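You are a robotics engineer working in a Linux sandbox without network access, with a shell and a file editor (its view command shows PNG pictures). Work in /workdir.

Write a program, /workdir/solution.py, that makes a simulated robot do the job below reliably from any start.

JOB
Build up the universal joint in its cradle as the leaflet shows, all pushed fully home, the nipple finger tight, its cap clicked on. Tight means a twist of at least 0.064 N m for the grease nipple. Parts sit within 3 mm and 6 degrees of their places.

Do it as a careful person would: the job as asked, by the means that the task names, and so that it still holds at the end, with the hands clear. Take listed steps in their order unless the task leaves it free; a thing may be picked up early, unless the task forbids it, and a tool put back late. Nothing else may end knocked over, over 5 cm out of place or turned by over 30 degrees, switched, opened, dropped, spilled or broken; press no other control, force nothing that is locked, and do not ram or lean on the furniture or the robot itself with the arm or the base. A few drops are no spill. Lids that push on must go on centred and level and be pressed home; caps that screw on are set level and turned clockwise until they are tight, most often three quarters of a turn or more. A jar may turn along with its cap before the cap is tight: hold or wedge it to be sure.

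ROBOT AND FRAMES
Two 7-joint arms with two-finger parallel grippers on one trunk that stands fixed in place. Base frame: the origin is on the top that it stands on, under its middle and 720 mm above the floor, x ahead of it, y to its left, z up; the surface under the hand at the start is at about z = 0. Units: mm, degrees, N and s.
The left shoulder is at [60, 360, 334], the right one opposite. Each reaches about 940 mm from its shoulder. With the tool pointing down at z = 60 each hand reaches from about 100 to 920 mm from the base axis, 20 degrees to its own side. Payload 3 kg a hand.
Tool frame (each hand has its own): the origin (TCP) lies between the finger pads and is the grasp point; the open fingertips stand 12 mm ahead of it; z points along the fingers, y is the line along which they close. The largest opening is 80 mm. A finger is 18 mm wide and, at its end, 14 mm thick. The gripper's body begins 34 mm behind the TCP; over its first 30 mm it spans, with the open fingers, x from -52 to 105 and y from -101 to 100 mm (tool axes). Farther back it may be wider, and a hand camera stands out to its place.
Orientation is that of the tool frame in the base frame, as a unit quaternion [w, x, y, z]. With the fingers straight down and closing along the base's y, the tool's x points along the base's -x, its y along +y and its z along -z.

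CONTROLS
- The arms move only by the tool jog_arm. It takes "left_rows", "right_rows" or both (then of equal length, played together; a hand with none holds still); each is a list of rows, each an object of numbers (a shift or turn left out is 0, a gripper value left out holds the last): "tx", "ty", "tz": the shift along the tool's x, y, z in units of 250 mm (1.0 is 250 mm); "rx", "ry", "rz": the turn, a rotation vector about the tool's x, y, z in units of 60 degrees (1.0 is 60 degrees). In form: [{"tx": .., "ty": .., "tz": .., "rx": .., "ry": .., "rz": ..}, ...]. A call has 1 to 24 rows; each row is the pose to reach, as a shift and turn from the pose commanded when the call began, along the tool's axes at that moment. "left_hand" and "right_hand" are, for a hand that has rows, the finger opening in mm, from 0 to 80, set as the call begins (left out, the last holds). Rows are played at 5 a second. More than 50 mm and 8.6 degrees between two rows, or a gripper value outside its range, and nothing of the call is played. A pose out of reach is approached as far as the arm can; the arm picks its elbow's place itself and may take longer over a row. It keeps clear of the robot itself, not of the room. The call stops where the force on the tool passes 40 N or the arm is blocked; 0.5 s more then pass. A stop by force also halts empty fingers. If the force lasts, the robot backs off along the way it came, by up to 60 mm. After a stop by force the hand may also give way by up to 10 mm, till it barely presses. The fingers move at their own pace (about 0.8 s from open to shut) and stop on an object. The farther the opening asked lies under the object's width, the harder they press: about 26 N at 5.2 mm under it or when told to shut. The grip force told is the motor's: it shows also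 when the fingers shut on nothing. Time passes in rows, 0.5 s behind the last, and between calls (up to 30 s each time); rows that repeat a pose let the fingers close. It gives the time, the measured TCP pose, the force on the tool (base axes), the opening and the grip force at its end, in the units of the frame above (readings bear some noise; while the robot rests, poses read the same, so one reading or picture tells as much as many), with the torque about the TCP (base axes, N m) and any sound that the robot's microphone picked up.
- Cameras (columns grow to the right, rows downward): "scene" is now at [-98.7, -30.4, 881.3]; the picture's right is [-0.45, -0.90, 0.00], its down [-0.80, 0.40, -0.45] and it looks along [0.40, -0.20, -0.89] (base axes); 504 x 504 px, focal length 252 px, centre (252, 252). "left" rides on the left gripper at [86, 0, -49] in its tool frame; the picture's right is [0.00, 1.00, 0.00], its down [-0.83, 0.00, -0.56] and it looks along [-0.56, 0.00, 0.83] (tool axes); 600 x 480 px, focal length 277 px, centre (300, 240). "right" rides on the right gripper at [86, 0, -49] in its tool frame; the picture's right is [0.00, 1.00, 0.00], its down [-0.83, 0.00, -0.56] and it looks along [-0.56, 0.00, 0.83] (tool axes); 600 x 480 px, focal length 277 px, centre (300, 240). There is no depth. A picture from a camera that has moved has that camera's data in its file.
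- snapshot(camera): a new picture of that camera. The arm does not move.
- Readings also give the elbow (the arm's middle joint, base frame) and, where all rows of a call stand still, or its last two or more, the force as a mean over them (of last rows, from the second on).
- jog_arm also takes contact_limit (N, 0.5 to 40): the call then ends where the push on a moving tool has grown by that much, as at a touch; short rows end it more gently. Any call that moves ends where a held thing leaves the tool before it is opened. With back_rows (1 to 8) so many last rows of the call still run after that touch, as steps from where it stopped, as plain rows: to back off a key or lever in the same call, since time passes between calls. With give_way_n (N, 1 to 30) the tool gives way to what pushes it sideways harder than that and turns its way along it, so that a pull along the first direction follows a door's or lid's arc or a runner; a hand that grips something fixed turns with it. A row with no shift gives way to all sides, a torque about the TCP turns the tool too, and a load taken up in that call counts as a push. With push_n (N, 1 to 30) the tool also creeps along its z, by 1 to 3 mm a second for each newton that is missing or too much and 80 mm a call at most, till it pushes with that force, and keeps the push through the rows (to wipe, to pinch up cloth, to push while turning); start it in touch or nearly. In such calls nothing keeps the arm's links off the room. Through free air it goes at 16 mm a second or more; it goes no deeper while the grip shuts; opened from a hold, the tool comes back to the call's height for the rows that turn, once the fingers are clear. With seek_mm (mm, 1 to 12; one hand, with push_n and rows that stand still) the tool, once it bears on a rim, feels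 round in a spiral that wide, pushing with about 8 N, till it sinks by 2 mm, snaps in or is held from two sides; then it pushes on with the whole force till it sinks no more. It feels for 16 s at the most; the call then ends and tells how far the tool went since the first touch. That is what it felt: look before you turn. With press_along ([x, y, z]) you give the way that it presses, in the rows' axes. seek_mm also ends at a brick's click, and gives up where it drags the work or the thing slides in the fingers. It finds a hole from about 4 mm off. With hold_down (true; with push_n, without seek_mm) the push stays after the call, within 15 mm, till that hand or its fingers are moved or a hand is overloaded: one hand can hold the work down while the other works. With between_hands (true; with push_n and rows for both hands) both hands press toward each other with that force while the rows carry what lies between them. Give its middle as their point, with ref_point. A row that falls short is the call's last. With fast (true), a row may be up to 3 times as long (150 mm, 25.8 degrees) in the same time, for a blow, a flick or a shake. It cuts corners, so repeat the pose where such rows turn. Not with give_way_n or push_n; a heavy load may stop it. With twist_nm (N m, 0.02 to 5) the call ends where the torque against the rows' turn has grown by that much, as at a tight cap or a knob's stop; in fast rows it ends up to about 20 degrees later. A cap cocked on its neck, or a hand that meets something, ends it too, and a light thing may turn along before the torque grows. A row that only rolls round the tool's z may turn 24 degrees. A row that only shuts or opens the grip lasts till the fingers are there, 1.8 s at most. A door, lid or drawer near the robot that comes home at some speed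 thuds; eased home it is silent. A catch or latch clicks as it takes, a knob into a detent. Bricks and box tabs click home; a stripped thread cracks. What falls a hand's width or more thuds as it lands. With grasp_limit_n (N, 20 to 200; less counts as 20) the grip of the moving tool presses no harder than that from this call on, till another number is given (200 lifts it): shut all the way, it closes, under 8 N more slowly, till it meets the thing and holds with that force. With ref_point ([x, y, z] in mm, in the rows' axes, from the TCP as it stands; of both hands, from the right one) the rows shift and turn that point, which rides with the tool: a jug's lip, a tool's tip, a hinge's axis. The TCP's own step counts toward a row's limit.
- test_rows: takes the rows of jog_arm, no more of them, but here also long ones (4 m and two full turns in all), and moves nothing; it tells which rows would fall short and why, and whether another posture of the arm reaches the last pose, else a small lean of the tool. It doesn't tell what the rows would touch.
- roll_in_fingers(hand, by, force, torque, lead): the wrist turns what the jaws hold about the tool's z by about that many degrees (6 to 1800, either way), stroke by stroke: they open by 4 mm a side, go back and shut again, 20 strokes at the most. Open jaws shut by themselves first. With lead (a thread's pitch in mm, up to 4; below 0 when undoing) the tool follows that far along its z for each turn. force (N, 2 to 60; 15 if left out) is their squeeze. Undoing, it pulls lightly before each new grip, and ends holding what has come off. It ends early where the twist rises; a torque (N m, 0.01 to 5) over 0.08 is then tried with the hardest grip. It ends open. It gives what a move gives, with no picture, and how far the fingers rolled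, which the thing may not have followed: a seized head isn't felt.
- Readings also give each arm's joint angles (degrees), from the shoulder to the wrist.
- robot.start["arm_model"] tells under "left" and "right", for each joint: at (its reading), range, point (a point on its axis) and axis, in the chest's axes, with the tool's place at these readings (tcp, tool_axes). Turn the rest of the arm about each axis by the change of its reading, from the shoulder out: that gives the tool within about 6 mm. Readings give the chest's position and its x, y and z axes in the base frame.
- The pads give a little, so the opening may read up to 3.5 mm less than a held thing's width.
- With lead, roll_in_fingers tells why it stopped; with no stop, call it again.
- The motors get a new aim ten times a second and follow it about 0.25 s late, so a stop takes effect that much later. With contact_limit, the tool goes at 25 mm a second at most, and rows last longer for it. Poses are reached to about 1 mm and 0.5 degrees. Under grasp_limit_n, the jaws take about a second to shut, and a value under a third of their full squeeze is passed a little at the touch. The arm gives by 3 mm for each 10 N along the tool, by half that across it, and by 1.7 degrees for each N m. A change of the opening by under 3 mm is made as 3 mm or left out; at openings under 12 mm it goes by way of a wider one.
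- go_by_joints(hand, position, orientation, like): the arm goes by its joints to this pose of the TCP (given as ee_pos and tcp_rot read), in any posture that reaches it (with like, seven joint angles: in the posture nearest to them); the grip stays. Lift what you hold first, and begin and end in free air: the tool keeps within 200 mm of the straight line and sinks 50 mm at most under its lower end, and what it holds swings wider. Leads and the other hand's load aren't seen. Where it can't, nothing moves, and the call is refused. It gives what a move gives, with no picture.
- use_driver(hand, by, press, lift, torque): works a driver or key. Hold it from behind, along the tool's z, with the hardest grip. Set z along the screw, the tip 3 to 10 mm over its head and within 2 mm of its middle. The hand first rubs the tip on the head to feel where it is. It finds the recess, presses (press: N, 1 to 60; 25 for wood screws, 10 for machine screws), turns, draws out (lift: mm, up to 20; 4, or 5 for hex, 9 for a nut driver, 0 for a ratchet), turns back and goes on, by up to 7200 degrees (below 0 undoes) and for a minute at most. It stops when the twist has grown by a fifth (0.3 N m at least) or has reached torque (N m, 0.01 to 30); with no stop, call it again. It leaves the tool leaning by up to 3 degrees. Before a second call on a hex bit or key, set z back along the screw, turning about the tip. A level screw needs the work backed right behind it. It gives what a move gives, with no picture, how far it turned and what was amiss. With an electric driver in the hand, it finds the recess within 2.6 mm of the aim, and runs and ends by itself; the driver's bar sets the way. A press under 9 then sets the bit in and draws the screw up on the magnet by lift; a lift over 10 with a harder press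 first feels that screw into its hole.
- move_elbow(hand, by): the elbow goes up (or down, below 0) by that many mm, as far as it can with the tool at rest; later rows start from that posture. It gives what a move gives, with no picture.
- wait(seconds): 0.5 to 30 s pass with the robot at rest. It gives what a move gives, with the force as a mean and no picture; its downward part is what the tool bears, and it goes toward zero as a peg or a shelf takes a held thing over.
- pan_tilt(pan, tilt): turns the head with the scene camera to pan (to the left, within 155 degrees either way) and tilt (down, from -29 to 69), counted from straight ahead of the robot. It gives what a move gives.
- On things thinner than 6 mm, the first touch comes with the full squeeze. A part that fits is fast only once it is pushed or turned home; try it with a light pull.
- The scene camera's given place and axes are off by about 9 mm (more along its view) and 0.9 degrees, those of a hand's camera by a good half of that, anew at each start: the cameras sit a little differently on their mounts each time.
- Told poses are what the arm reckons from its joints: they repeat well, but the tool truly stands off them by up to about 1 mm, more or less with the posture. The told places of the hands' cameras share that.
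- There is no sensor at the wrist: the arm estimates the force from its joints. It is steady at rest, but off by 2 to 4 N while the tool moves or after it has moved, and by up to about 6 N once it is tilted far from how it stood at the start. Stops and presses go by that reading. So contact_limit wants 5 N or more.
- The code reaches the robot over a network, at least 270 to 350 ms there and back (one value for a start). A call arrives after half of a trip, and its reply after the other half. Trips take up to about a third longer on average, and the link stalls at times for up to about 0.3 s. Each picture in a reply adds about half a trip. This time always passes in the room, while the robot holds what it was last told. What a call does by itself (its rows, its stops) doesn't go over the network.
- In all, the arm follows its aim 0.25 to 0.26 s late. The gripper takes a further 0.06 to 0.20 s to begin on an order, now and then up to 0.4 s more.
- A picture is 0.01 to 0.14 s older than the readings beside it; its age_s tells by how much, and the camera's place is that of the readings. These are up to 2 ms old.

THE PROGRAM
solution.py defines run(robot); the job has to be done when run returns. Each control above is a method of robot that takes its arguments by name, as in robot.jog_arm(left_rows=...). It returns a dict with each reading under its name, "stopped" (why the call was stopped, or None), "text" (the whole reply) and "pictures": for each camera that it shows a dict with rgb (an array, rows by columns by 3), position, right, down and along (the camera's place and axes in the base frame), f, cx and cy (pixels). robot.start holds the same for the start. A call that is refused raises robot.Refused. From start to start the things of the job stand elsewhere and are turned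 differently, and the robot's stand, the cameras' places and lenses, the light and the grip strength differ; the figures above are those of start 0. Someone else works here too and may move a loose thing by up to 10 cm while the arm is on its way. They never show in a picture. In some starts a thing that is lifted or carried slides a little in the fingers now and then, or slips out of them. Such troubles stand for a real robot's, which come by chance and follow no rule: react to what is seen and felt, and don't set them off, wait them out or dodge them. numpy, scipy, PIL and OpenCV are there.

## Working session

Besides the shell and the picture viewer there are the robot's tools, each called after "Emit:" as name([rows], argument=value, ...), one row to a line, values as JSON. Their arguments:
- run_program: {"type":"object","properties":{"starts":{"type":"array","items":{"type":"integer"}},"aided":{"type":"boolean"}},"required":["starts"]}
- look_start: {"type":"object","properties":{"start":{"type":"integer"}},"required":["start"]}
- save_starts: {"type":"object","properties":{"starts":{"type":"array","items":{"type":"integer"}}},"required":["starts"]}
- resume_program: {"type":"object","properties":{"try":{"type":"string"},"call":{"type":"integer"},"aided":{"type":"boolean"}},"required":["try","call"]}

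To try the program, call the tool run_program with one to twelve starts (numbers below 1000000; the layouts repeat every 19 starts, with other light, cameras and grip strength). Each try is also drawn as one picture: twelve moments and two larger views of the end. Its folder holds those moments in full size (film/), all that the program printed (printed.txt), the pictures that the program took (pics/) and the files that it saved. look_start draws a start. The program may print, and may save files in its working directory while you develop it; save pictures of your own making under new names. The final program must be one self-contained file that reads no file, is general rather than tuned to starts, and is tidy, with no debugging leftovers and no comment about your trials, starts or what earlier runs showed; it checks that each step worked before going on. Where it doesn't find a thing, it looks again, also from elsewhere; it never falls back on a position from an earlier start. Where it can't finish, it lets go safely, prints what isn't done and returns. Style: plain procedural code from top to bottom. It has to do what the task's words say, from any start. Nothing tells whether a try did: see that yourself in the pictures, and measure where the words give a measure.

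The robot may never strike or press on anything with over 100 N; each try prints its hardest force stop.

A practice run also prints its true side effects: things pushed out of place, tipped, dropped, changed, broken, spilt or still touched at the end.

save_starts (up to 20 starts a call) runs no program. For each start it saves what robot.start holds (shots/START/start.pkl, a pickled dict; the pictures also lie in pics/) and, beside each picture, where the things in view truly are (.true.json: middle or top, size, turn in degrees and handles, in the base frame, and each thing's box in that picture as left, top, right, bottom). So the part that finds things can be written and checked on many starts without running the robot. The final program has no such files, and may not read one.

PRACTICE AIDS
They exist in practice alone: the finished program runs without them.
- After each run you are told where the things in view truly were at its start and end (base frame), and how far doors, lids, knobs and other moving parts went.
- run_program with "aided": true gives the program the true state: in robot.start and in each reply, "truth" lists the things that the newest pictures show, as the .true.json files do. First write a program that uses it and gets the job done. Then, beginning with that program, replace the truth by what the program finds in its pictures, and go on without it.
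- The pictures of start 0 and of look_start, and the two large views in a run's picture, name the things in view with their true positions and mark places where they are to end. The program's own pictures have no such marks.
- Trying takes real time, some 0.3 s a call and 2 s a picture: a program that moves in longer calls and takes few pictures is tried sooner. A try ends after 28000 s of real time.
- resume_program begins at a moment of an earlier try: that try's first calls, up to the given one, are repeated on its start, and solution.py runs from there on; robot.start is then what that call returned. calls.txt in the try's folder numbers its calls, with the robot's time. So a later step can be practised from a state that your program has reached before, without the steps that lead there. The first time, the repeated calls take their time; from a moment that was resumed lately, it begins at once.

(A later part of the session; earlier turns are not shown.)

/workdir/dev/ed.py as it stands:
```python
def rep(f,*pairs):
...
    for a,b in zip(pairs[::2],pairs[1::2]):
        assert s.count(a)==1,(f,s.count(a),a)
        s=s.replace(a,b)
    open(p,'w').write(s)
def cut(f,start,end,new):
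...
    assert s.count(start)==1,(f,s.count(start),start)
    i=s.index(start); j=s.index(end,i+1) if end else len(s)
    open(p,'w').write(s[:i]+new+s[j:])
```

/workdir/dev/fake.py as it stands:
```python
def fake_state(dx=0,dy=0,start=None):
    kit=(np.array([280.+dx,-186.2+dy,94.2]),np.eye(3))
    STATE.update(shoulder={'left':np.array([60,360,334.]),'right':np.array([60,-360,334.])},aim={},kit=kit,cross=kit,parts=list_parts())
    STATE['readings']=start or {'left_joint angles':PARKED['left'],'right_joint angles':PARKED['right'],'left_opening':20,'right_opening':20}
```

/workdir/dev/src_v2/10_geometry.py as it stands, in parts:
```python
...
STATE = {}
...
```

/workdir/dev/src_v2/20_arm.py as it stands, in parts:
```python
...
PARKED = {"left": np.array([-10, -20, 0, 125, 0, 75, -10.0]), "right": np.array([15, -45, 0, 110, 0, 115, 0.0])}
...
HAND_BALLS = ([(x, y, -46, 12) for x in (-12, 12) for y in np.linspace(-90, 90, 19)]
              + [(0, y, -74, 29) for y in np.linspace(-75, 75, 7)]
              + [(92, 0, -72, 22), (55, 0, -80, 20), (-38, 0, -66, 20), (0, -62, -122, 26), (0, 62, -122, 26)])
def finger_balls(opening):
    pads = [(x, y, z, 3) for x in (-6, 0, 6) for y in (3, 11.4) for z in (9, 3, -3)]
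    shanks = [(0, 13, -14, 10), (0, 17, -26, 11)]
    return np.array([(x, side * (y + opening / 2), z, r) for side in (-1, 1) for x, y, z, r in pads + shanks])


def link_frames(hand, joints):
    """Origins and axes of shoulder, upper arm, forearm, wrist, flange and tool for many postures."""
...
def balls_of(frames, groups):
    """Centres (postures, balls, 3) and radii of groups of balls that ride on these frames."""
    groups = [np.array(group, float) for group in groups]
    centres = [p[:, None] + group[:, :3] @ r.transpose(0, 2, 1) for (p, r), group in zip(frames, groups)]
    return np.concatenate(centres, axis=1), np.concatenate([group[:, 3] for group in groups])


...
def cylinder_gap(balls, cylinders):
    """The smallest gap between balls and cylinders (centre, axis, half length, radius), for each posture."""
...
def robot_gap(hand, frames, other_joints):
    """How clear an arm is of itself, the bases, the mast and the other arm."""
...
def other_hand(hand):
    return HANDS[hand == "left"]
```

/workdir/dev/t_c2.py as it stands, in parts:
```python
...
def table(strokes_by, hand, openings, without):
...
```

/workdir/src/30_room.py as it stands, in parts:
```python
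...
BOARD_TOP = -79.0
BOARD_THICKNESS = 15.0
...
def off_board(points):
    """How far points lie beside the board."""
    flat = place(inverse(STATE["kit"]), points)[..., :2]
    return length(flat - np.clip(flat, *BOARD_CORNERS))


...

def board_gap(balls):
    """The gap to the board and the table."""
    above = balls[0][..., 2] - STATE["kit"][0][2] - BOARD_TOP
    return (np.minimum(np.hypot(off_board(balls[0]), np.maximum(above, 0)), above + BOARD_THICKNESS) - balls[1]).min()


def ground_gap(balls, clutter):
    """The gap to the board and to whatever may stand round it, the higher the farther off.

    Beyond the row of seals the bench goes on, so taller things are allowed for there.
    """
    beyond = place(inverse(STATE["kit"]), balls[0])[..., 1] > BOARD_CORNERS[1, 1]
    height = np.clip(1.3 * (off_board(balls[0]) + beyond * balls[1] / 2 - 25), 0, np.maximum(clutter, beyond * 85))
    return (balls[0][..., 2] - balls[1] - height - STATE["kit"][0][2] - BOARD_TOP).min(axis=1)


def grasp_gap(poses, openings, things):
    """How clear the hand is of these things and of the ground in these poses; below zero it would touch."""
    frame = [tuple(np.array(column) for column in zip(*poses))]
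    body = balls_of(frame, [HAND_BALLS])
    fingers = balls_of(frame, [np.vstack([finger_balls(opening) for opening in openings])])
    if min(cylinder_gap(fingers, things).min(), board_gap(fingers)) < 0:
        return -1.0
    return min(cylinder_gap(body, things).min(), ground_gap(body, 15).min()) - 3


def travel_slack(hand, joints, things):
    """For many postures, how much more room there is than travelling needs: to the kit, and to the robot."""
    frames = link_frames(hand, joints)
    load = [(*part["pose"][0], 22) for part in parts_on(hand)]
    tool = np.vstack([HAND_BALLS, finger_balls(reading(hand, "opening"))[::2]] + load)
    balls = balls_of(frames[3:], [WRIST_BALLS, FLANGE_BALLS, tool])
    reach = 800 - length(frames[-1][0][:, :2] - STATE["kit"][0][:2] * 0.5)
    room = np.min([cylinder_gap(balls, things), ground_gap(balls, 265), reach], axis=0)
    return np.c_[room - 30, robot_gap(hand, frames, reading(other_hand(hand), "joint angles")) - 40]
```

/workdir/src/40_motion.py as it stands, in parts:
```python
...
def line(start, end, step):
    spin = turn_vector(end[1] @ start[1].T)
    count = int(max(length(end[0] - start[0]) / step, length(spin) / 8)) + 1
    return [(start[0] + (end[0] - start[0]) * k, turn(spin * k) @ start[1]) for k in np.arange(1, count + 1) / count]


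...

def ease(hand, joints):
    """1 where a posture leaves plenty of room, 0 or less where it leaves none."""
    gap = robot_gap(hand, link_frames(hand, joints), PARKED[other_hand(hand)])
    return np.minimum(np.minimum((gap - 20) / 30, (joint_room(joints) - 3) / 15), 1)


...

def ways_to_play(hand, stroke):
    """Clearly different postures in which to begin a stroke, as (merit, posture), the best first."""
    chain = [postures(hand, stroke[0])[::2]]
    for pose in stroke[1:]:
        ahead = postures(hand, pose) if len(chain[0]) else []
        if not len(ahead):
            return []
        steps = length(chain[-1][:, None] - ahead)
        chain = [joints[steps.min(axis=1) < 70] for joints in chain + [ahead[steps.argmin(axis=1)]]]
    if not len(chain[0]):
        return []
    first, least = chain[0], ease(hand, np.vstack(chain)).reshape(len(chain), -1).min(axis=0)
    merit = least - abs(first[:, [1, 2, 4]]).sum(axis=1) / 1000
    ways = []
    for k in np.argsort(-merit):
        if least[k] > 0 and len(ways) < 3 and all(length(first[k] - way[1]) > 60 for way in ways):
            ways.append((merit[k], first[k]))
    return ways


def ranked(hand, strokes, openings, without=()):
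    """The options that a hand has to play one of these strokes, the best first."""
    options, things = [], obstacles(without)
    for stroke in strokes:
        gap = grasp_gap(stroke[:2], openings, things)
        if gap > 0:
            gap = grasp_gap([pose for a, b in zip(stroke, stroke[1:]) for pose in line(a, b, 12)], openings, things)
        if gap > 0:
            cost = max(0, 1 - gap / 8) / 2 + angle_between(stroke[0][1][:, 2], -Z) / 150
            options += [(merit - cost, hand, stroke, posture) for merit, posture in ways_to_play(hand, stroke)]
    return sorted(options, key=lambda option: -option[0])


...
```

View /workdir/m1.png

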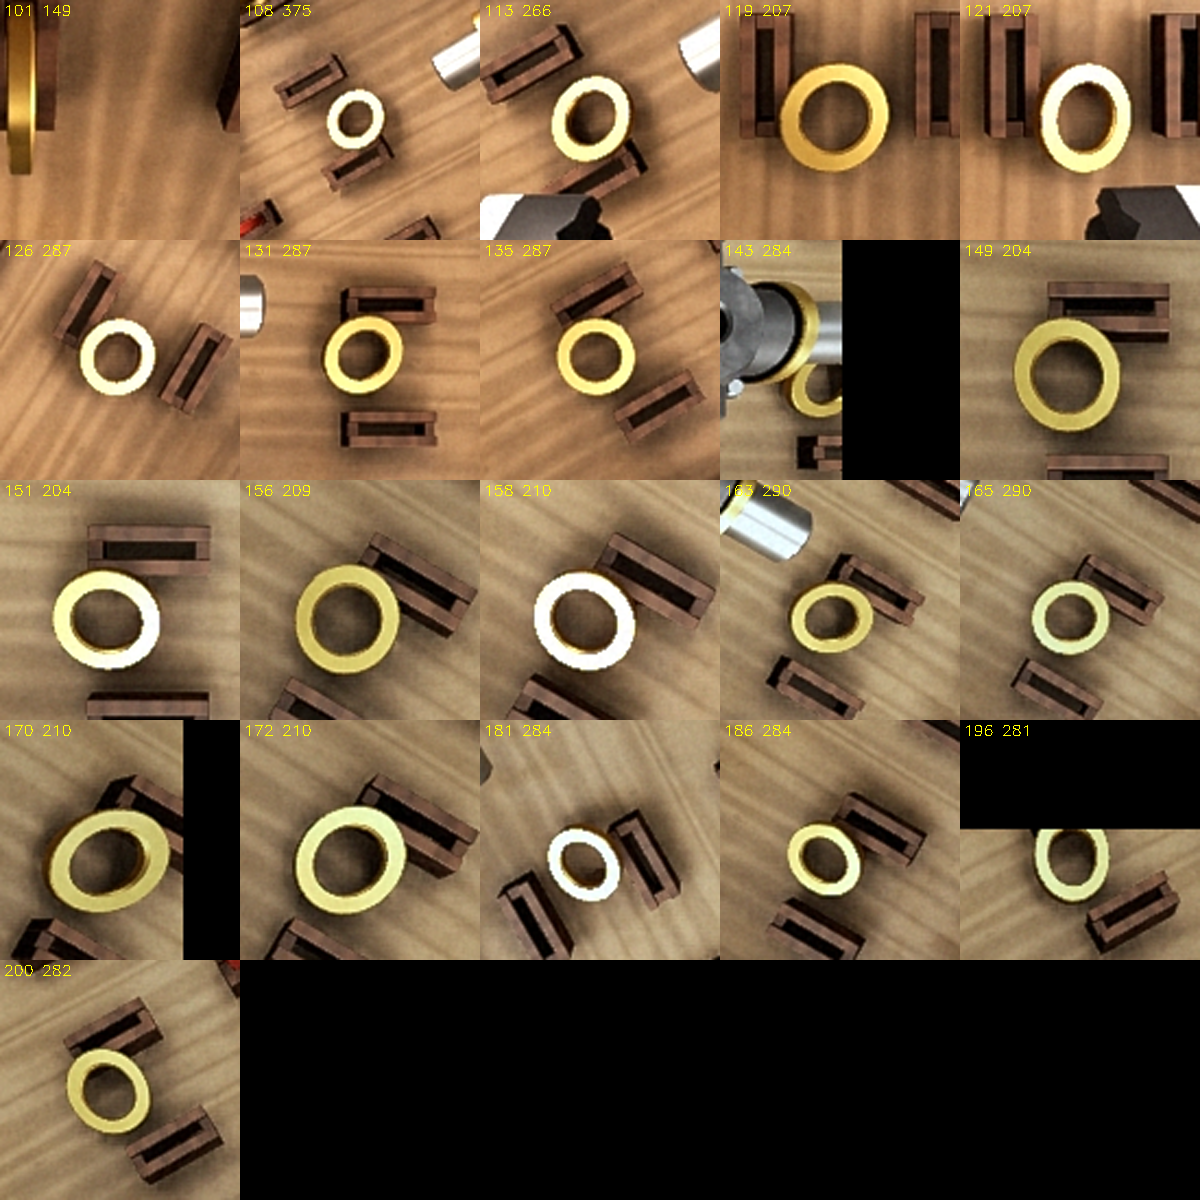

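```bash
cd /workdir; cp -r src dev/src_v3; cat dev/ed.py dev/dv.py dev/embed.py; python3 - <<'EOF'
exec(open('/workdir/dev/ed.py').read())
cut('30_room','def board_gap','def ground_gap','''def board_gap(balls):
    """The gap to the board and the table."""
    above = balls[0][..., 2] - STATE["kit"][0][2] - BOARD_TOP
    gaps = np.minimum(np.hypot(off_board(balls[0]), np.maximum(above, 0)), above + BOARD_THICKNESS)
    return (gaps - balls[1]).min(axis=1)


''')
cut('30_room','def grasp_gap','def travel_slack','''def grasp_gaps(poses, openings, things):
    """How clear the hand is of these things and of the ground in each of these poses; below zero it would touch."""
    frame = [tuple(np.array(column) for column in zip(*poses))]
    body = balls_of(frame, [HAND_BALLS])
    fingers = balls_of(frame, [np.vstack([finger_balls(opening) for opening in openings])])
    touching = np.minimum(cylinder_gap(fingers, things), board_gap(fingers)) < 0
    return np.where(touching, -1, np.minimum(cylinder_gap(body, things), ground_gap(body, 15)) - 3)


def stroke_gap(stroke, openings, things):
    """How clear the hand stays on its way through these poses."""
    gap = grasp_gaps(stroke[:2], openings, things).min()
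    if gap > 0:
        gap = grasp_gaps([pose for a, b in zip(stroke, stroke[1:]) for pose in line(a, b, 12)], openings, things).min()
    return gap


''')
rep('40_motion','''def ease(hand, joints):
    """1 where a posture leaves plenty of room, 0 or less where it leaves none."""
    gap = robot_gap(hand, link_frames(hand, joints), PARKED[other_hand(hand)])
    return np.minimum(np.minimum((gap - 20) / 30,''','''def ease(hand, joints, margin):
    """1 where a posture leaves plenty of room, 0 or less where it comes within a margin of the robot."""
    gap = robot_gap(hand, link_frames(hand, joints), PARKED[other_hand(hand)])
    return np.minimum(np.minimum((gap - margin) / 30,''',
'def ways_to_play(hand, stroke):','def ways_to_play(hand, stroke, margin):',
'ease(hand, np.vstack(chain))','ease(hand, np.vstack(chain), margin)',
'def ranked(hand, strokes, openings, without=()):','def ranked(hand, strokes, openings, without=(), margin=20):',
'''        gap = grasp_gap(stroke[:2], openings, things)
        if gap > 0:
            gap = grasp_gap([pose for a, b in zip(stroke, stroke[1:]) for pose in line(a, b, 12)], openings, things)
''','''        gap = stroke_gap(stroke, openings, things)
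''','ways_to_play(hand, stroke)]','ways_to_play(hand, stroke, margin)]')
EOF
grep -n "grasp_gap" src/*.py dev/*.py
```

```text
def rep(f,*pairs):
    p='/workdir/src/'+f+('' if f.endswith('.py') else '.py'); s=open(p).read()
    for a,b in zip(pairs[::2],pairs[1::2]):
        assert s.count(a)==1,(f,s.count(a),a)
        s=s.replace(a,b)
    open(p,'w').write(s)
def cut(f,start,end,new):
    p='/workdir/src/'+f+('' if f.endswith('.py') else '.py'); s=open(p).read()
    assert s.count(start)==1,(f,s.count(start),start)
    i=s.index(start); j=s.index(end,i+1) if end else len(s)
    open(p,'w').write(s[:i]+new+s[j:])
import sys,pickle,glob,time,os
for f in sorted(glob.glob('/workdir/src/[0-8]*.py'))+['/workdir/src/dev_helpers.py','/workdir/dev/fake.py']: exec(compile(open(f).read(),f,'exec'))
np.set_printoptions(precision=2,suppress=True,linewidth=200)
def old_view(f,h):
    p,r,t=pickle.load(open(f,'rb')); STATE['readings']=r; v=view_of(h,p); v['name']=f; return v
def start_offsets(s):
    st=pickle.load(open(f'/workdir/shots/{s}/start.pkl','rb')); STATE['readings']=st
    STATE['told offset']={h:compose(told_camera(st['pictures'][h]),inverse(NOMINAL_MOUNT))[0]-reading(h,'ee_pos') for h in HANDS}
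    STATE['mount']={h:NOMINAL_MOUNT for h in HANDS};STATE['mount']['scene']=(np.zeros(3),np.eye(3)); return st
def load(f,state=True):
    v,st=pickle.load(open(f,'rb')); v['image']=v['image'].astype(np.float32); v['name']=f
    if state: STATE.clear(); STATE.update(st)
    return v
def draw(v,*sets,sc=3,box=None,size=None,gam=.7,text=None):
    im=(255*(np.clip(v['image'],0,255)[:,:,::-1]/255.)**gam).astype(np.uint8)
    U=[project(v,P) for P in sets if len(P)]
    if box is None and size and U:
        c=(U[0].min(0)+U[0].max(0))/2; r=max((U[0].max(0)-U[0].min(0)).max()/2*1.25,25); box=[c[0]-r,c[1]-r,c[0]+r,c[1]+r]
    if box is None: box=[0,0,600,480]
    if size: sc=size/(box[2]-box[0])
    M=np.array([[sc,0,-box[0]*sc],[0,sc,-box[1]*sc]]); im=cv2.warpAffine(im,M,(round((box[2]-box[0])*sc),round((box[3]-box[1])*sc)),flags=cv2.INTER_CUBIC)
    for u,c in zip(U,((0,255,0),(255,0,255),(255,255,0))):
        for x,y in (u-box[:2])*sc: cv2.circle(im,(int(x*8),int(y*8)),7,c,-1,cv2.LINE_AA,3)
    cv2.putText(im,text or os.path.basename(v.get('name',''))[:-4],(3,12),0,.45,(0,255,255),1)
    return im
def sheet(ims,cols,name='/workdir/m1.png'):
    H=max(i.shape[0] for i in ims);W=max(i.shape[1] for i in ims); M=np.zeros(((len(ims)+cols-1)//cols*H,cols*W,3),np.uint8)
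    for k,i in enumerate(ims): M[k//cols*H:k//cols*H+i.shape[0],k%cols*W:k%cols*W+i.shape[1]]=i
    cv2.imwrite(name,M)
# embed.py file.pkl : prints code that restores STATE from a kept view
import sys,pickle,base64,zlib
v,st=pickle.load(open(sys.argv[1],'rb'))
st={k:x for k,x in st.items() if k!='readings'}
print("import base64,zlib\ndef restore(robot):\n    STATE.update(pickle.loads(zlib.decompress(base64.b64decode(%r)))); STATE['readings']=robot.start"%base64.b64encode(zlib.compress(pickle.dumps(st))).decode())
src/30_room.py:143:def grasp_gaps(poses, openings, things):
src/30_room.py:154:    gap = grasp_gaps(stroke[:2], openings, things).min()
src/30_room.py:156:        gap = grasp_gaps([pose for a, b in zip(stroke, stroke[1:]) for pose in line(a, b, 12)], openings, things).min()
dev/t_c2.py:6:        g=grasp_gap(s,openings,things)
dev/t_c3.py:3:    g=grasp_gap(s,openings,obstacles(without))
dev/t_cap.py:16:                gp=grasp_gap(s[:2],[26,14],things)
dev/t_cap3.py:3:    g=grasp_gap(s,openings,obstacles(without))
dev/t_map.py:17:                if grasp_gap(s,openings(kind,grip)[::2],things)>0:
```

```bash
cd /workdir; ls runs/033_start30 | head -30; grep -n "TEST\|^STEP\|LOST" runs/033_start30/log.txt | cut -c1-170 | awk 'NR<=90'
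```

```text
calls.txt
film
film.png
log.txt
marks.pkl
pics
printed.txt
solution.py
v001.pkl
v002.pkl
v003.pkl
v004.pkl
v005.pkl
v006.pkl
v007.pkl
v008.pkl
v009.pkl
v010.pkl
v011.pkl
v012.pkl
v013.pkl
v014.pkl
v015.pkl
v016.pkl
v017.pkl
v018.pkl
v019.pkl
v020.pkl
v021.pkl
v022.pkl
31:STEP dust ring [-0. -1. -0.] None kit 36.6 calls 25
40:STEP dust ring [-0. -1. -0.] [-0. -1. -0.] left 56.1 calls 32
46:TEST drop dust ring mid [ 12. -39.  48.] -> [([174.0, -15.0, -92.0], 1.0, 180)]
47:STEP dust ring [-0. -1. -0.] [-0. -1. -0.] None 64.4 calls 37
152:STEP dust ring [-0. -1. -0.] [-0. -1. -0.] kit 313.7 calls 135
154:STEP dust ring [-0. -1. -0.] [-0. -1. -0.] kit 313.7 calls 135
156:STEP dust ring [-0. -1. -0.] [-0. -1. -0.] kit 313.7 calls 135
158:STEP dust ring [-0. -1. -0.] [-0. -1. -0.] kit 313.7 calls 135
160:STEP dust ring [-0. -1. -0.] [-0. -1. -0.] kit 313.7 calls 135
162:STEP dust ring [-0. -1. -0.] [-0. -1. -0.] kit 313.7 calls 135
164:STEP dust ring [-0. -1. -0.] [-0. -1. -0.] kit 313.7 calls 135
166:STEP dust ring [-0. -1. -0.] [-0. -1. -0.] kit 313.7 calls 135
168:STEP dust ring [-0. -1. -0.] [-0. -1. -0.] kit 313.7 calls 135
170:STEP dust ring [-0. -1. -0.] [-0. -1. -0.] kit 313.7 calls 135
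172:STEP dust ring [-0. -1. -0.] [-0. -1. -0.] kit 313.7 calls 135
174:TEST dust ring [-0. -1. -0.] False 277 calls 135
180:STEP seal [-0. -1. -0.] None kit 313.7 calls 135
195:STEP seal [-0. -1. -0.] [-0. -1. -0.] left 354.7 calls 148
206:TEST drop seal seat [  0. -71.  -1.] -> [([-1.0, -70.0, -62.0], -180.0, 90)]
209:STEP seal [-0. -1. -0.] [-0. -1. -0.] None 371.9 calls 158
227:STEP seal [-0. -1. -0.] [-0. -1. -0.] kit 396.9 calls 173
257:STEP seal [-0. -1. -0.] [-0. -1. -0.] kit 452.5 calls 198
284:STEP seal [-0. -1. -0.] [-0. -1. -0.] kit 485.4 calls 220
307:STEP seal [-0. -1. -0.] [-0. -1. -0.] kit 515.7 calls 238
335:STEP seal [-0. -1. -0.] [-0. -1. -0.] kit 550.7 calls 261
358:STEP seal [-0. -1. -0.] [-0. -1. -0.] kit 581.8 calls 279
386:STEP seal [-0. -1. -0.] [-0. -1. -0.] kit 616.5 calls 302
410:STEP seal [-0. -1. -0.] [-0. -1. -0.] kit 643.3 calls 321
438:STEP seal [-0. -1. -0.] [-0. -1. -0.] kit 679.5 calls 344
461:STEP seal [-0. -1. -0.] [-0. -1. -0.] kit 704.7 calls 362
487:STEP seal [-0. -1. -0.] [-0. -1. -0.] kit 735.6 calls 383
511:TEST seal [-0. -1. -0.] False 448 calls 402
517:STEP cup [-0. -1. -0.] None kit 761.4 calls 402
528:STEP cup [-0. -1. -0.] [-0. -1. -0.] right 789.0 calls 411
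532:TEST drop cup lift [  47. -241.    6.] -> []
533:STEP cup [-0. -1. -0.] [-0. -1. -0.] None 793.6 calls 414
577:STEP cup [-0. -1. -0.] [-0. -1. -0.] kit 965.1 calls 454
586:STEP cup [-0. -1. -0.] [0. 1. 0.] right 982.1 calls 461
600:STEP cup [-0. -1. -0.] [0. 1. 0.] right 1000.8 calls 471
613:STEP cup [-0. -1. -0.] None right 1015.3 calls 480
621:STEP cup [-0. -1. -0.] None kit 1034.0 calls 487
631:STEP cup [-0. -1. -0.] [-0. -1. -0.] right 1049.6 calls 495
648:STEP cup [-0. -1. -0.] [-0. -1. -0.] right 1071.5 calls 508
661:STEP cup [-0. -1. -0.] None right 1085.5 calls 517
684:STEP cup [-0. -1. -0.] None kit 1114.4 calls 536
693:STEP cup [-0. -1. -0.] [-0. -1. -0.] right 1129.8 calls 543
708:STEP cup [-0. -1. -0.] [-0. -1. -0.] right 1149.9 calls 554
721:TEST cup [-0. -1. -0.] False 404 calls 563
730:STEP nipple [0. 0. 1.] None kit 1185.1 calls 571
746:STEP nipple [0. 0. 1.] [0. 0. 1.] left 1212.2 calls 585
752:TEST drop nipple mid [ 27. -44.  72.] -> []
753:STEP nipple [0. 0. 1.] [0. 0. 1.] None 1220.0 calls 590
770:STEP nipple [0. 0. 1.] [0. 0. 1.] kit 1246.7 calls 604
772:STEP nipple [0. 0. 1.] [0. 0. 1.] kit 1246.7 calls 604
774:STEP nipple [0. 0. 1.] [0. 0. 1.] kit 1246.7 calls 604
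776:STEP nipple [0. 0. 1.] [0. 0. 1.] kit 1246.7 calls 604
778:STEP nipple [0. 0. 1.] [0. 0. 1.] kit 1246.7 calls 604
780:STEP nipple [0. 0. 1.] [0. 0. 1.] kit 1246.7 calls 604
782:STEP nipple [0. 0. 1.] [0. 0. 1.] kit 1246.7 calls 604
784:STEP nipple [0. 0. 1.] [0. 0. 1.] kit 1246.7 calls 604
786:STEP nipple [0. 0. 1.] [0. 0. 1.] kit 1246.7 calls 604
788:STEP nipple [0. 0. 1.] [0. 0. 1.] kit 1246.7 calls 604
790:STEP nipple [0. 0. 1.] [0. 0. 1.] kit 1246.7 calls 604
792:TEST nipple [0. 0. 1.] False 62 calls 604
```

```bash
cd /workdir; cat dev/sl.sh dev/lg.sh; dev/lg.sh runs/033_start30 47 153 190 | grep -v "goq\|jog\|begin"; dev/lg.sh runs/033_start30 209 257 200;
```

```text
#!/bin/bash
# sl.sh RUNDIR 'start pattern' 'end pattern' [width] : short log without jogs
awk -v a="$2" -v b="$3" '$0~a{p=1} p{print} p&&$0~b&&$0!~a{exit}' /workdir/runs/$1/log.txt | grep -av '^   goq . [0-9.]* .*[0-9]  $' | grep -av '^   jog . [0-9.]* .*\]   $' | sed -e 's/J \[[^]]*\]//' -e 's/stopped in row/ROW/' -e 's/(left hand)//; s/(right hand)//; s/the force on.*/FORCE/; s/  */ /g; s/, / /g' | uniq | cut -c1-${4:-150}
#!/bin/bash
# lg.sh RUNDIR from to
f=/workdir/runs/$1/log.txt; [ -f $f ] || f=/workdir/runs/$1/printed.txt
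sed -n "$2,$3p" $f | grep -v '^   goq . [0-9.]* .*[0-9]  $' | sed -e 's/J \[[^]]*\]//' -e 's/stopped in row/ROW/' -e 's/(left hand)//; s/(right hand)//; s/the force on the tool changed.*/FORCE/; s/  */ /g; s/, / /g' | cut -c1-${4:-190}sed: can't read /workdir/runs/runs/033_start30/printed.txt: No such file or directory
sed: can't read /workdir/runs/runs/033_start30/printed.txt: No such file or directory
```

```bash
cd /workdir; dev/lg.sh runs/033_start30 533 660 190 | grep -v "goq\|begin"; dev/lg.sh runs/033_start30 753 772 200 | grep -v "goq\|begin\|jog"
```

```text
sed: can't read /workdir/runs/runs/033_start30/printed.txt: No such file or directory
sed: can't read /workdir/runs/runs/033_start30/printed.txt: No such file or directory
```

```bash
cd /workdir; dev/lg.sh 033_start30 47 153 170 | grep -v "goq\|jog\|begin"; dev/lg.sh 033_start30 209 257 170 | grep -v "goq";
```

```text
STEP dust ring [-0. -1. -0.] [-0. -1. -0.] None 64.4 calls 37
 kit [ 281.16 -236.56 94.79] [-0.03 0.05 0.1 ] [0.81]
 cross v11 [ 280.58 -236.38 94.21] [-0.01 0. 0.01] 0.85
 seated v11 dust ring [-0. -1. -0.] 63.66 tilt 0.2 support 0.32 contrast 0.13
 loose dust ring [ 275.2 -275.6 32.9] [ 0.01 -1. -0.01]
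 support 0.40 contrast -0.01
 support 0.62 contrast -0.01
 examined [ 292. -275. 26.] [12 13] False []
 spotted v14 [(1.1 [455.0 -252.0 3.0]) (1.1 [455.0 -252.0 3.0]) (0.78 [439.0 -252.0 33.0]) (0.76 [439.0 -252.0 33.0])]
 spotted v15 [(1.15 [455.0 -252.0 3.0]) (1.15 [455.0 -252.0 3.0]) (0.81 [439.0 -248.0 33.0]) (0.78 [439.0 -248.0 33.0])]
 spotted v16 [(0.94 [455.0 -252.0 3.0]) (0.93 [455.0 -252.0 3.0]) (0.6 [437.0 -234.0 34.0]) (-0.2 [239.0 -218.0 34.0])]
 spotted v17 [(0.01 [178.0 -120.0 33.0]) (-0.11 [293.0 -284.0 33.0]) (-0.21 [314.0 -132.0 34.0]) (-0.24 [289.0 -312.0 34.0])]
 loose dust ring [ 454. -251.4 2.2] [ 0.05 -0.04 1. ]
 support 0.86 contrast 0.09
 support 0.72 contrast 0.91
 examined [ 455. -252. 3.] [18 19] False [('dust ring' [454.0 -251.0 3.0] 1.0 180)]
 loose dust ring [ 455.5 -248.2 16.4] [ 0.15 -0.21 0.97]
 support 0.40 contrast -0.01
 support 0.63 contrast 0.87
 examined [ 439. -248. 33.] [20 21] False []
 loose dust ring [ 280. -235.9 112.2] [0.12 0.09 0.99]
 support 0.67 contrast -0.00
 support 0.64 contrast -0.00
 examined [ 281. -236. 111.] [22 23] False [('lorry joint cross' [280.0 -236.0 94.0] -90.0 0)]
 spotted v24 [(-0.04 [319.0 -194.0 27.0]) (-0.09 [135.0 -392.0 18.0]) (-0.13 [303.0 -204.0 33.0]) (-0.16 [241.0 -234.0 33.0])]
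 spotted v25 [(-0.09 [422.0 -134.0 27.0]) (-0.24 [182.0 44.0 12.0]) (-0.28 [259.0 -238.0 34.0]) (-0.29 [197.0 -452.0 34.0])]
 spotted v26 [(0.52 [372.0 150.0 19.0]) (0.48 [388.0 166.0 19.0]) (0.43 [398.0 176.0 19.0]) (0.38 [390.0 112.0 19.0])]
 spotted v27 [(0.58 [455.0 -252.0 3.0]) (0.54 [583.0 -428.0 18.0]) (0.51 [589.0 -462.0 19.0]) (0.41 [523.0 -374.0 19.0])]
 spotted v28 [(1.45 [455.0 -250.0 12.0]) (1.43 [455.0 -252.0 3.0]) (0.46 [517.0 -342.0 18.0]) (0.46 [491.0 -344.0 18.0])]
 spotted v29 [(1.22 [455.0 -252.0 3.0]) (1.22 [455.0 -252.0 3.0]) (0.73 [384.0 136.0 19.0]) (0.53 [495.0 -338.0 12.0])]
 loose dust ring [376.1 130.3 29.3] [0.24 0.94 0.25]
 support 0.57 contrast 0.56
 support 0.58 contrast 0.50
 examined [384. 136. 19.] [30 31] True [('new filter element' [370.0 116.0 50.0] -90.0 0)]
STEP dust ring [-0. -1. -0.] [-0. -1. -0.] kit 313.7 calls 135
 plan [-0. -1. -0.] 0 -2
STEP seal [-0. -1. -0.] [-0. -1. -0.] None 371.9 calls 158
 begin left merit 0.96 at [ 250.8 -175.4 300.7] z [ 0.28 -0.48 -0.83] x [ 0.41 -0.72 0.56]
 kit [ 281.37 -236.14 94.87] [-0.03 0.05 -0.03] [0.8]
 begin left merit 0.95 at [ 256.3 -183. 190.8] z [ 0.28 -0.48 -0.83] x [ 0.41 -0.72 0.56]
 jog l 386.6 [256.4 -183.1 190.8] e [0.1 -0.1 0.0 0.2] F [-0.7 0.4 1.2] op 80.0 0.1 
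 cross v36 [ 280.57 -235.89 94.53] [-0. 0.01 -0.34] 0.82
 seated v36 seal [-0. -1. -0.] 63.94 tilt 0.3 support 0.37 contrast -0.03
 begin left merit 0.84 at [ 232.4 -284.4 133. ] z [-0. -0.56 -0.83] x [-0. -0.83 0.56]
 jog l 394.1 [232.7 -285.0 133.5] e [0.3 -0.6 0.5 0.2] F [0.1 0.3 1.3] op 80.0 0.2 
 jog l 396.9 [342.5 -281.5 133.2] e [0.1 0.1 0.2 0.2] F [-0.4 -1.3 0.4] op 80.0 0.1 
 loose seal [ 279.2 -307.2 31.3] [ 0.01 -1. 0.01]
 support 0.73 contrast 0.91
 support 0.69 contrast 0.92
 examined [ 281. -307. 26.] [37 38] True []
STEP seal [-0. -1. -0.] [-0. -1. -0.] kit 396.9 calls 173
 plan None 3 -0.96
 begin right merit -0.96 at [ 277.2 -307. 40.9] z [ 0.2 0.58 -0.79] x [-0.16 0.82 0.55]
 refused [ 38. -58. -34. 130. 55. 49. -33.] it found no way there; nothing moved
 refused [ 42. -56. -37. 136. 68. 45. -39.] it found no way there; nothing moved
 begin right merit -0.96 at [ 277.2 -307. 40.9] z [ 0.2 0.58 -0.79] x [-0.16 0.82 0.55]
 refused [-111. 53. 83. 166. 129. -20. -74.] it found no way there; nothing moved
 refused [-111. 53. 83. 166. 129. -20. -74.] it found no way there; nothing moved
 refused [-111. 53. 83. 166. 129. -20. -74.] it found no way there; nothing moved
 begin right merit -0.97 at [ 277.2 -307. 40.9] z [ 0.2 0.58 -0.79] x [-0.16 0.82 0.55]
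 refused [ -88. 29. 32. 166. -131. -20. -202.] it found no way there; nothing moved
 refused [ -88. 29. 32. 166. -131. -20. -202.] it found no way there; nothing moved
 refused [ -88. 29. 32. 166. -131. -20. -202.] it found no way there; nothing moved
STEP seal [-0. -1. -0.] [-0. -1. -0.] kit 452.5 calls 198
```

```bash
cd /workdir; dev/lg.sh 033_start30 533 660 170 | grep -v "goq\|begin\|jog.*\] $"; dev/lg.sh 033_start30 753 772 200 | grep -v "goq\|begin\|jog"
```

```text
STEP cup [-0. -1. -0.] [-0. -1. -0.] None 793.6 calls 414
 kit [ 279.73 -236.08 94.93] [-0.03 0.05 -0.13] [0.8]
 jog r 815.9 [332.7 -202.1 192.9] e [0.2 -0.1 -0.5 0.2] F [-2.9 -1.0 1.9] op 80.0 0.2 
 cross v41 [ 280.08 -235.59 95.8 ] [ 0. -0. -0.45] 0.83
 seated v41 cup [-0. -1. -0.] 67.84 tilt 0.1 support 0.26 contrast 0.26
 jog r 824.2 [335.1 -551.2 134.6] e [-0.1 -0.1 -0.2 0.2] F [-0.5 3.3 2.6] op 80.0 0.1 
 jog r 827.0 [442.7 -529.2 134.7] e [-0.5 0.7 -0.1 0.2] F [-1.8 1.2 1.2] op 80.0 0.1 
 loose cup [ 311.2 -481. 38.5] [0.01 1. 0.06]
 support 0.37 contrast 0.37
 support 0.75 contrast 0.75
 examined [ 327. -477. 26.] [42 43] False []
 jog r 835.6 [388.6 -509.2 214.8] e [0.5 0.3 -0.1 0.3] F [-1.8 1.1 2.2] op 80.0 0.2 
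 spotted v44 [(0.93 [367.0 -474.0 29.0]) (0.65 [371.0 -474.0 29.0]) (0.49 [364.0 -192.0 35.0]) (0.48 [456.0 -252.0 20.0])]
 jog r 862.8 [369.5 -234.0 214.5] e [0.4 -0.8 -0.3 0.3] F [-0.9 -0.2 1.7] op 80.0 0.1 
 spotted v45 [(0.6 [369.0 -488.0 14.0]) (0.57 [365.0 -474.0 29.0]) (0.53 [371.0 -488.0 14.0]) (0.5 [467.0 -436.0 20.0])]
 jog r 896.8 [369.5 -63.7 214.9] e [0.0 -0.5 0.2 0.2] F [-1.1 0.4 2.1] op 80.0 0.0 
 spotted v46 [(0.47 [335.0 -352.0 35.0]) (0.47 [468.0 -264.0 20.0]) (0.46 [262.0 -10.0 35.0]) (0.46 [135.0 -390.0 20.0])]
 jog r 933.7 [368.9 -403.6 214.7] e [0.2 -0.4 -0.2 0.3] F [-0.4 1.1 1.2] op 80.0 0.1 
 spotted v47 [(0.63 [367.0 -474.0 29.0]) (0.55 [371.0 -478.0 29.0]) (0.48 [307.0 -384.0 35.0]) (0.47 [333.0 -386.0 35.0])]
 jog r 962.4 [390.6 -523.3 138.4] e [0.0 -0.1 0.1 0.3] F [-2.2 1.9 0.7] op 80.0 0.0 
 jog r 965.1 [493.5 -485.0 138.0] e [-0.3 0.1 -0.3 0.3] F [-2.9 -0.5 0.8] op 80.0 0.0 
 loose cup [ 366.8 -474.9 30. ] [-0.02 -0.02 1. ]
 support 0.72 contrast 0.72
 support 0.65 contrast 0.65
 examined [ 367. -474. 29.] [48 49] True []
STEP cup [-0. -1. -0.] [-0. -1. -0.] kit 965.1 calls 454
 plan [0. 1. 0.] 11 0.39
 resting v50 cup [ 366.27 -474.87 29.59] [-0.51 0.06 0.17] [ 0.02 -0. 1. ] support 0.57 contrast 0.57
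 jog r 975.2 [372.7 -476.5 32.9] e [0.9 -0.1 0.4 0.3] F [-2.3 1.8 2.8] op 49.9 0.0 
 jog r 977.7 [372.7 -476.3 30.7] e [0.9 0.1 5.2 0.1] F [-1.5 2.8 2.9] op 49.9 0.1 ROW 8 : FORCE
 jog r 980.1 [372.0 -476.0 30.9] e [-0.7 0.3 0.2 0.0] F [-2.5 2.4 1.9] op 37.4 24.5 
 jog r 982.1 [412.9 -487.7 83.2] e [-0.8 -0.4 -0.7 0.2] F [-3.1 1.0 0.0] op 37.4 23.9 
STEP cup [-0. -1. -0.] [0. 1. 0.] right 982.1 calls 461
 held v51 cup [ 3.26 -0.18 -1.84] [-0.1 0.5 -0.1] SLID 0.95
 cross v51 [ 280.99 -235.2 95.06] [-0.03 -0.01 -0.31] 0.79
 jog r 994.4 [281.3 -155.0 101.6] e [-0.3 -0.2 0.1 0.2] F [-1.6 1.0 -0.4] op 37.4 24.1 
 cross v52 [ 281.41 -235.36 95.03] [-0. -0.04 -2.12] 0.73
 held v52 cup [ 0.17 -0.05 -0.05] [-0. 0.1 -0. ] 0.96
 jog r 997.9 [285.1 -157.8 101.9] e [1.6 26.4 0.3 0.3] F [-0.5 2.5 -0.9] op 37.4 24.0 ROW 8 : FORCE
 taken to 79.46 
 jog r 998.9 [283.3 -154.9 101.2] e [-1.3 0.3 -0.4 0.3] F [-0.6 0.9 -0.8] op 37.4 23.9 
 jog r 1000.8 [285.3 -116.5 146.9] e [-0.8 -0.1 -0.4 0.3] F [-0.3 -0.8 -2.0] op 37.4 23.7 
STEP cup [-0. -1. -0.] [0. 1. 0.] right 1000.8 calls 471
 held v53 cup [-0.07 0.01 -0.06] [0.1 0. 0.1] 0.94
 cross v53 [ 281.14 -236.19 95.08] [-0.06 0.03 -1.46] 0.58
 jog r 1006.6 [281.4 -156.3 101.5] e [-0.3 -0.4 0.2 0.1] F [-1.2 1.4 -2.4] op 37.4 23.8 
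 cross v54 [ 280.92 -236.17 95.22] [ 0. 0.01 -1.25] 0.74
 held v54 cup [-1.54 0.04 0.52] [0. 0.4 0. ] 0.89
 jog r 1009.1 [281.0 -157.8 100.9] e [-0.3 0.6 -0.0 0.4] F [0.2 2.8 -1.2] op 37.4 23.5 
 jog r 1012.4 [280.9 -158.2 101.1] e [-0.1 10.7 0.2 0.7] F [-0.8 2.6 -0.4] op 37.4 24.0 ROW 12 : FORCE
 taken to 78.23 
 jog r 1013.4 [281.6 -154.7 100.9] e [0.2 -0.3 -0.0 0.2] F [-1.4 1.1 -1.2] op 37.4 24.2 
 jog r 1015.3 [270.2 -115.1 145.0] e [-0.2 -0.2 0.2 0.2] F [-0.5 0.8 -1.4] op 37.4 24.5 
STEP cup [-0. -1. -0.] None right 1015.3 calls 480
 jog r 1025.6 [299.3 -467.0 58.2] e [-0.5 -0.2 -0.1 0.1] F [-1.8 1.1 0.1] op 37.4 24.5 
 jog r 1031.2 [300.6 -466.6 44.8] e [0.8 0.2 0.5 0.2] F [0.5 0.1 0.5] op 37.4 23.7 
 jog r 1034.0 [338.6 -466.8 89.3] e [-0.4 0.1 -0.3 0.2] F [-3.9 1.8 1.7] op 47.4 0.2 
STEP cup [-0. -1. -0.] None kit 1034.0 calls 487
 plan [-0. -1. -0.] 94 0.64
 resting v55 cup [ 299.92 -467.7 38.44] [-0.06 -1.09 0.03] [1. 0.01 0. ] support 0.47 contrast 0.47
 jog r 1045.8 [300.0 -466.1 47.2] e [0.1 0.4 -0.4 0.3] F [-2.7 -0.1 2.2] op 50.6 0.0 
 jog r 1047.6 [300.2 -465.0 47.9] e [0.3 1.5 0.3 0.3] F [-4.2 4.6 5.4] op 36.5 24.2 
 jog r 1049.6 [327.1 -459.9 115.0] e [0.0 -0.0 0.1 0.2] F [-1.1 2.4 0.7] op 36.5 23.8 
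STEP cup [-0. -1. -0.] [-0. -1. -0.] right 1049.6 calls 495
 refused [ 90. 55. -109. 148. 29. 129. -149.] it found no way there; nothing moved
 held v56 cup [ 2.33 -0.06 1.66] [-0. -1.5 -0. ] 0.86
 cross v56 [ 281.94 -239.63 95.94] [ 0.02 0.01 -1.02] 0.82
 jog r 1062.1 [287.6 -321.0 106.1] e [-0.3 -0.4 0.4 0.2] F [-3.5 0.3 1.2] op 36.5 24.2 
 cross v57 [ 280.59 -236.95 94.03] [-0. -0.01 -1.66] 0.66
 held v57 cup [-0.48 -0.1 0.13] [-0. -0.4 0. ] 0.94
 jog r 1064.7 [285.2 -314.4 104.2] e [-0.4 -0.0 0.4 0.3] F [-1.9 1.3 0.6] op 36.5 23.9 
 jog r 1068.4 [285.9 -312.2 103.9] e [-0.0 -8.3 0.1 0.7] F [-1.6 -0.2 1.1] op 36.5 23.9 ROW 14 : FORCE
 taken to 75.98 
 jog r 1069.6 [285.1 -318.1 104.2] e [-0.4 0.3 0.4 0.3] F [-0.8 1.8 0.9] op 36.5 23.4 
 jog r 1071.5 [316.3 -348.1 146.2] e [-0.3 -0.5 0.3 0.3] F [-0.3 2.0 -0.4] op 36.5 24.6 
STEP cup [-0. -1. -0.] [-0. -1. -0.] right 1071.5 calls 508
 held v58 cup [ 0.35 0.05 -0.14] [ 0.1 -0. 0.1] 0.89
 cross v58 [ 281.77 -238.92 95.97] [ 0.01 0.01 -1.92] 0.85
 jog r 1076.7 [286.2 -319.7 105.9] e [-0.2 0.3 0.2 0.3] F [-1.1 -0.6 1.7] op 36.5 24.0 
 cross v59 [ 279.87 -235.35 93.95] [-0. -0.01 -3.07] 0.74
 held v59 cup [-0.29 -0.05 0.02] [ 0. -0.3 0. ] 0.96
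 jog r 1079.5 [282.6 -312.6 103.1] e [-0.3 0.1 -0.6 0.3] F [-2.6 1.0 1.0] op 36.5 24.0 
 jog r 1082.4 [283.0 -312.2 103.8] e [-0.5 -10.0 0.1 0.3] F [-1.4 -0.3 -0.4] op 36.5 24.1 ROW 10 : FORCE
 taken to 77.58 
 jog r 1083.6 [282.7 -315.8 103.6] e [-0.0 0.9 -0.1 0.3] F [-1.5 3.0 0.6] op 36.5 23.7 
 jog r 1085.5 [313.2 -346.7 146.3] e [-0.1 -0.3 0.4 0.2] F [-2.0 3.9 -0.9] op 36.5 24.1 
STEP nipple [0. 0. 1.] [0. 0. 1.] None 1220.0 calls 590
 kit [ 280.14 -236.68 94.99] [-0.03 0.05 0.06] [0.77]
 cross v67 [ 280.33 -235.7 94.49] [-0.01 0. -0. ] 0.89
 seated v67 nipple [0. 0. 1.] 22.3 tilt 0.4 support 0.55 contrast 0.00
 loose nipple [ 306.4 -280.5 27.4] [-0.02 0. 1. ]
 support 0.76 contrast 0.72
 support 0.88 contrast 0.84
 examined [ 307. -280. 26.] [68 69] True []
STEP nipple [0. 0. 1.] [0. 0. 1.] kit 1246.7 calls 604
 plan [0. 0. 1.] 0 -2
STEP nipple [0. 0. 1.] [0. 0. 1.] kit 1246.7 calls 604
```

```bash
cd /workdir; cat dev/show.py | head -30; python3 dev/show.py 033:30 4 300 42 43 48 49 50 51 55 56 30 31 18 19 zoom bare last
```

```text
# show.py run cols size n1 n2 ... [full] [gam=] : views of a run with what was fitted
import sys,pickle,numpy as np,cv2,glob
a=sys.argv[1].split(':'); run=glob.glob('/workdir/runs/%03d_start%s'%(int(a[0]),a[1] if len(a)>1 else '*'))[0]; cols=int(sys.argv[2]); size=int(sys.argv[3])
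marks={}
try:
    with open(run+'/marks.pkl','rb') as f:
        while True:
            n,u=pickle.load(f); marks.setdefault(n,[]).append(u)
except (EOFError,FileNotFoundError): pass
full=False; gam=.75; ims=[]; bare=False; last=False
for a in sys.argv[4:]:
    if a=='full': full=True; continue
    if a=='zoom': full=False; continue
    if a=='bare': bare=True; continue
    if a=='last': last=True; continue
    if a.startswith('gam='): gam=float(a[4:]); continue
    for n in (range(int(a.split('-')[0]),int(a.split('-')[1])+1) if '-' in a else [int(a)]):
        v,_=pickle.load(open(f'{run}/v{n:03d}.pkl','rb')); im=(255*(v['image'][:,:,::-1]/255.)**gam).astype(np.uint8)
        U=marks.get(n,[]); box=np.array([0,0,im.shape[1],im.shape[0]],float)
        if U and not full:
            A=np.vstack(U[-1:] if last else U); c=(A.min(0)+A.max(0))/2; r=max((A.max(0)-A.min(0)).max()/2*1.15,30); box=np.r_[c-r,c+r]
        sc=size/(box[2]-box[0]); M=np.array([[sc,0,-box[0]*sc],[0,sc,-box[1]*sc]])
        im=cv2.warpAffine(im,M,(size,round((box[3]-box[1])*sc)),flags=cv2.INTER_CUBIC if sc>.8 else cv2.INTER_AREA)
        for u,col in zip([] if bare else U,((0,255,0),(255,0,255),(255,255,0),(0,128,255))*3):
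            for x,y in (u-box[:2])*sc: cv2.circle(im,(int(x*8),int(y*8)),6,col,-1,cv2.LINE_AA,3)
        cv2.putText(im,str(n),(3,14),0,.5,(0,255,255),1); ims.append(im)
H=max(i.shape[0] for i in ims);W=max(i.shape[1] for i in ims); M=np.zeros(((len(ims)+cols-1)//cols*H,cols*W,3),np.uint8)
for k,i in enumerate(ims): M[k//cols*H:k//cols*H+i.shape[0],k%cols*W:k%cols*W+i.shape[1]]=i
cv2.imwrite('/workdir/m1.png',M)
```

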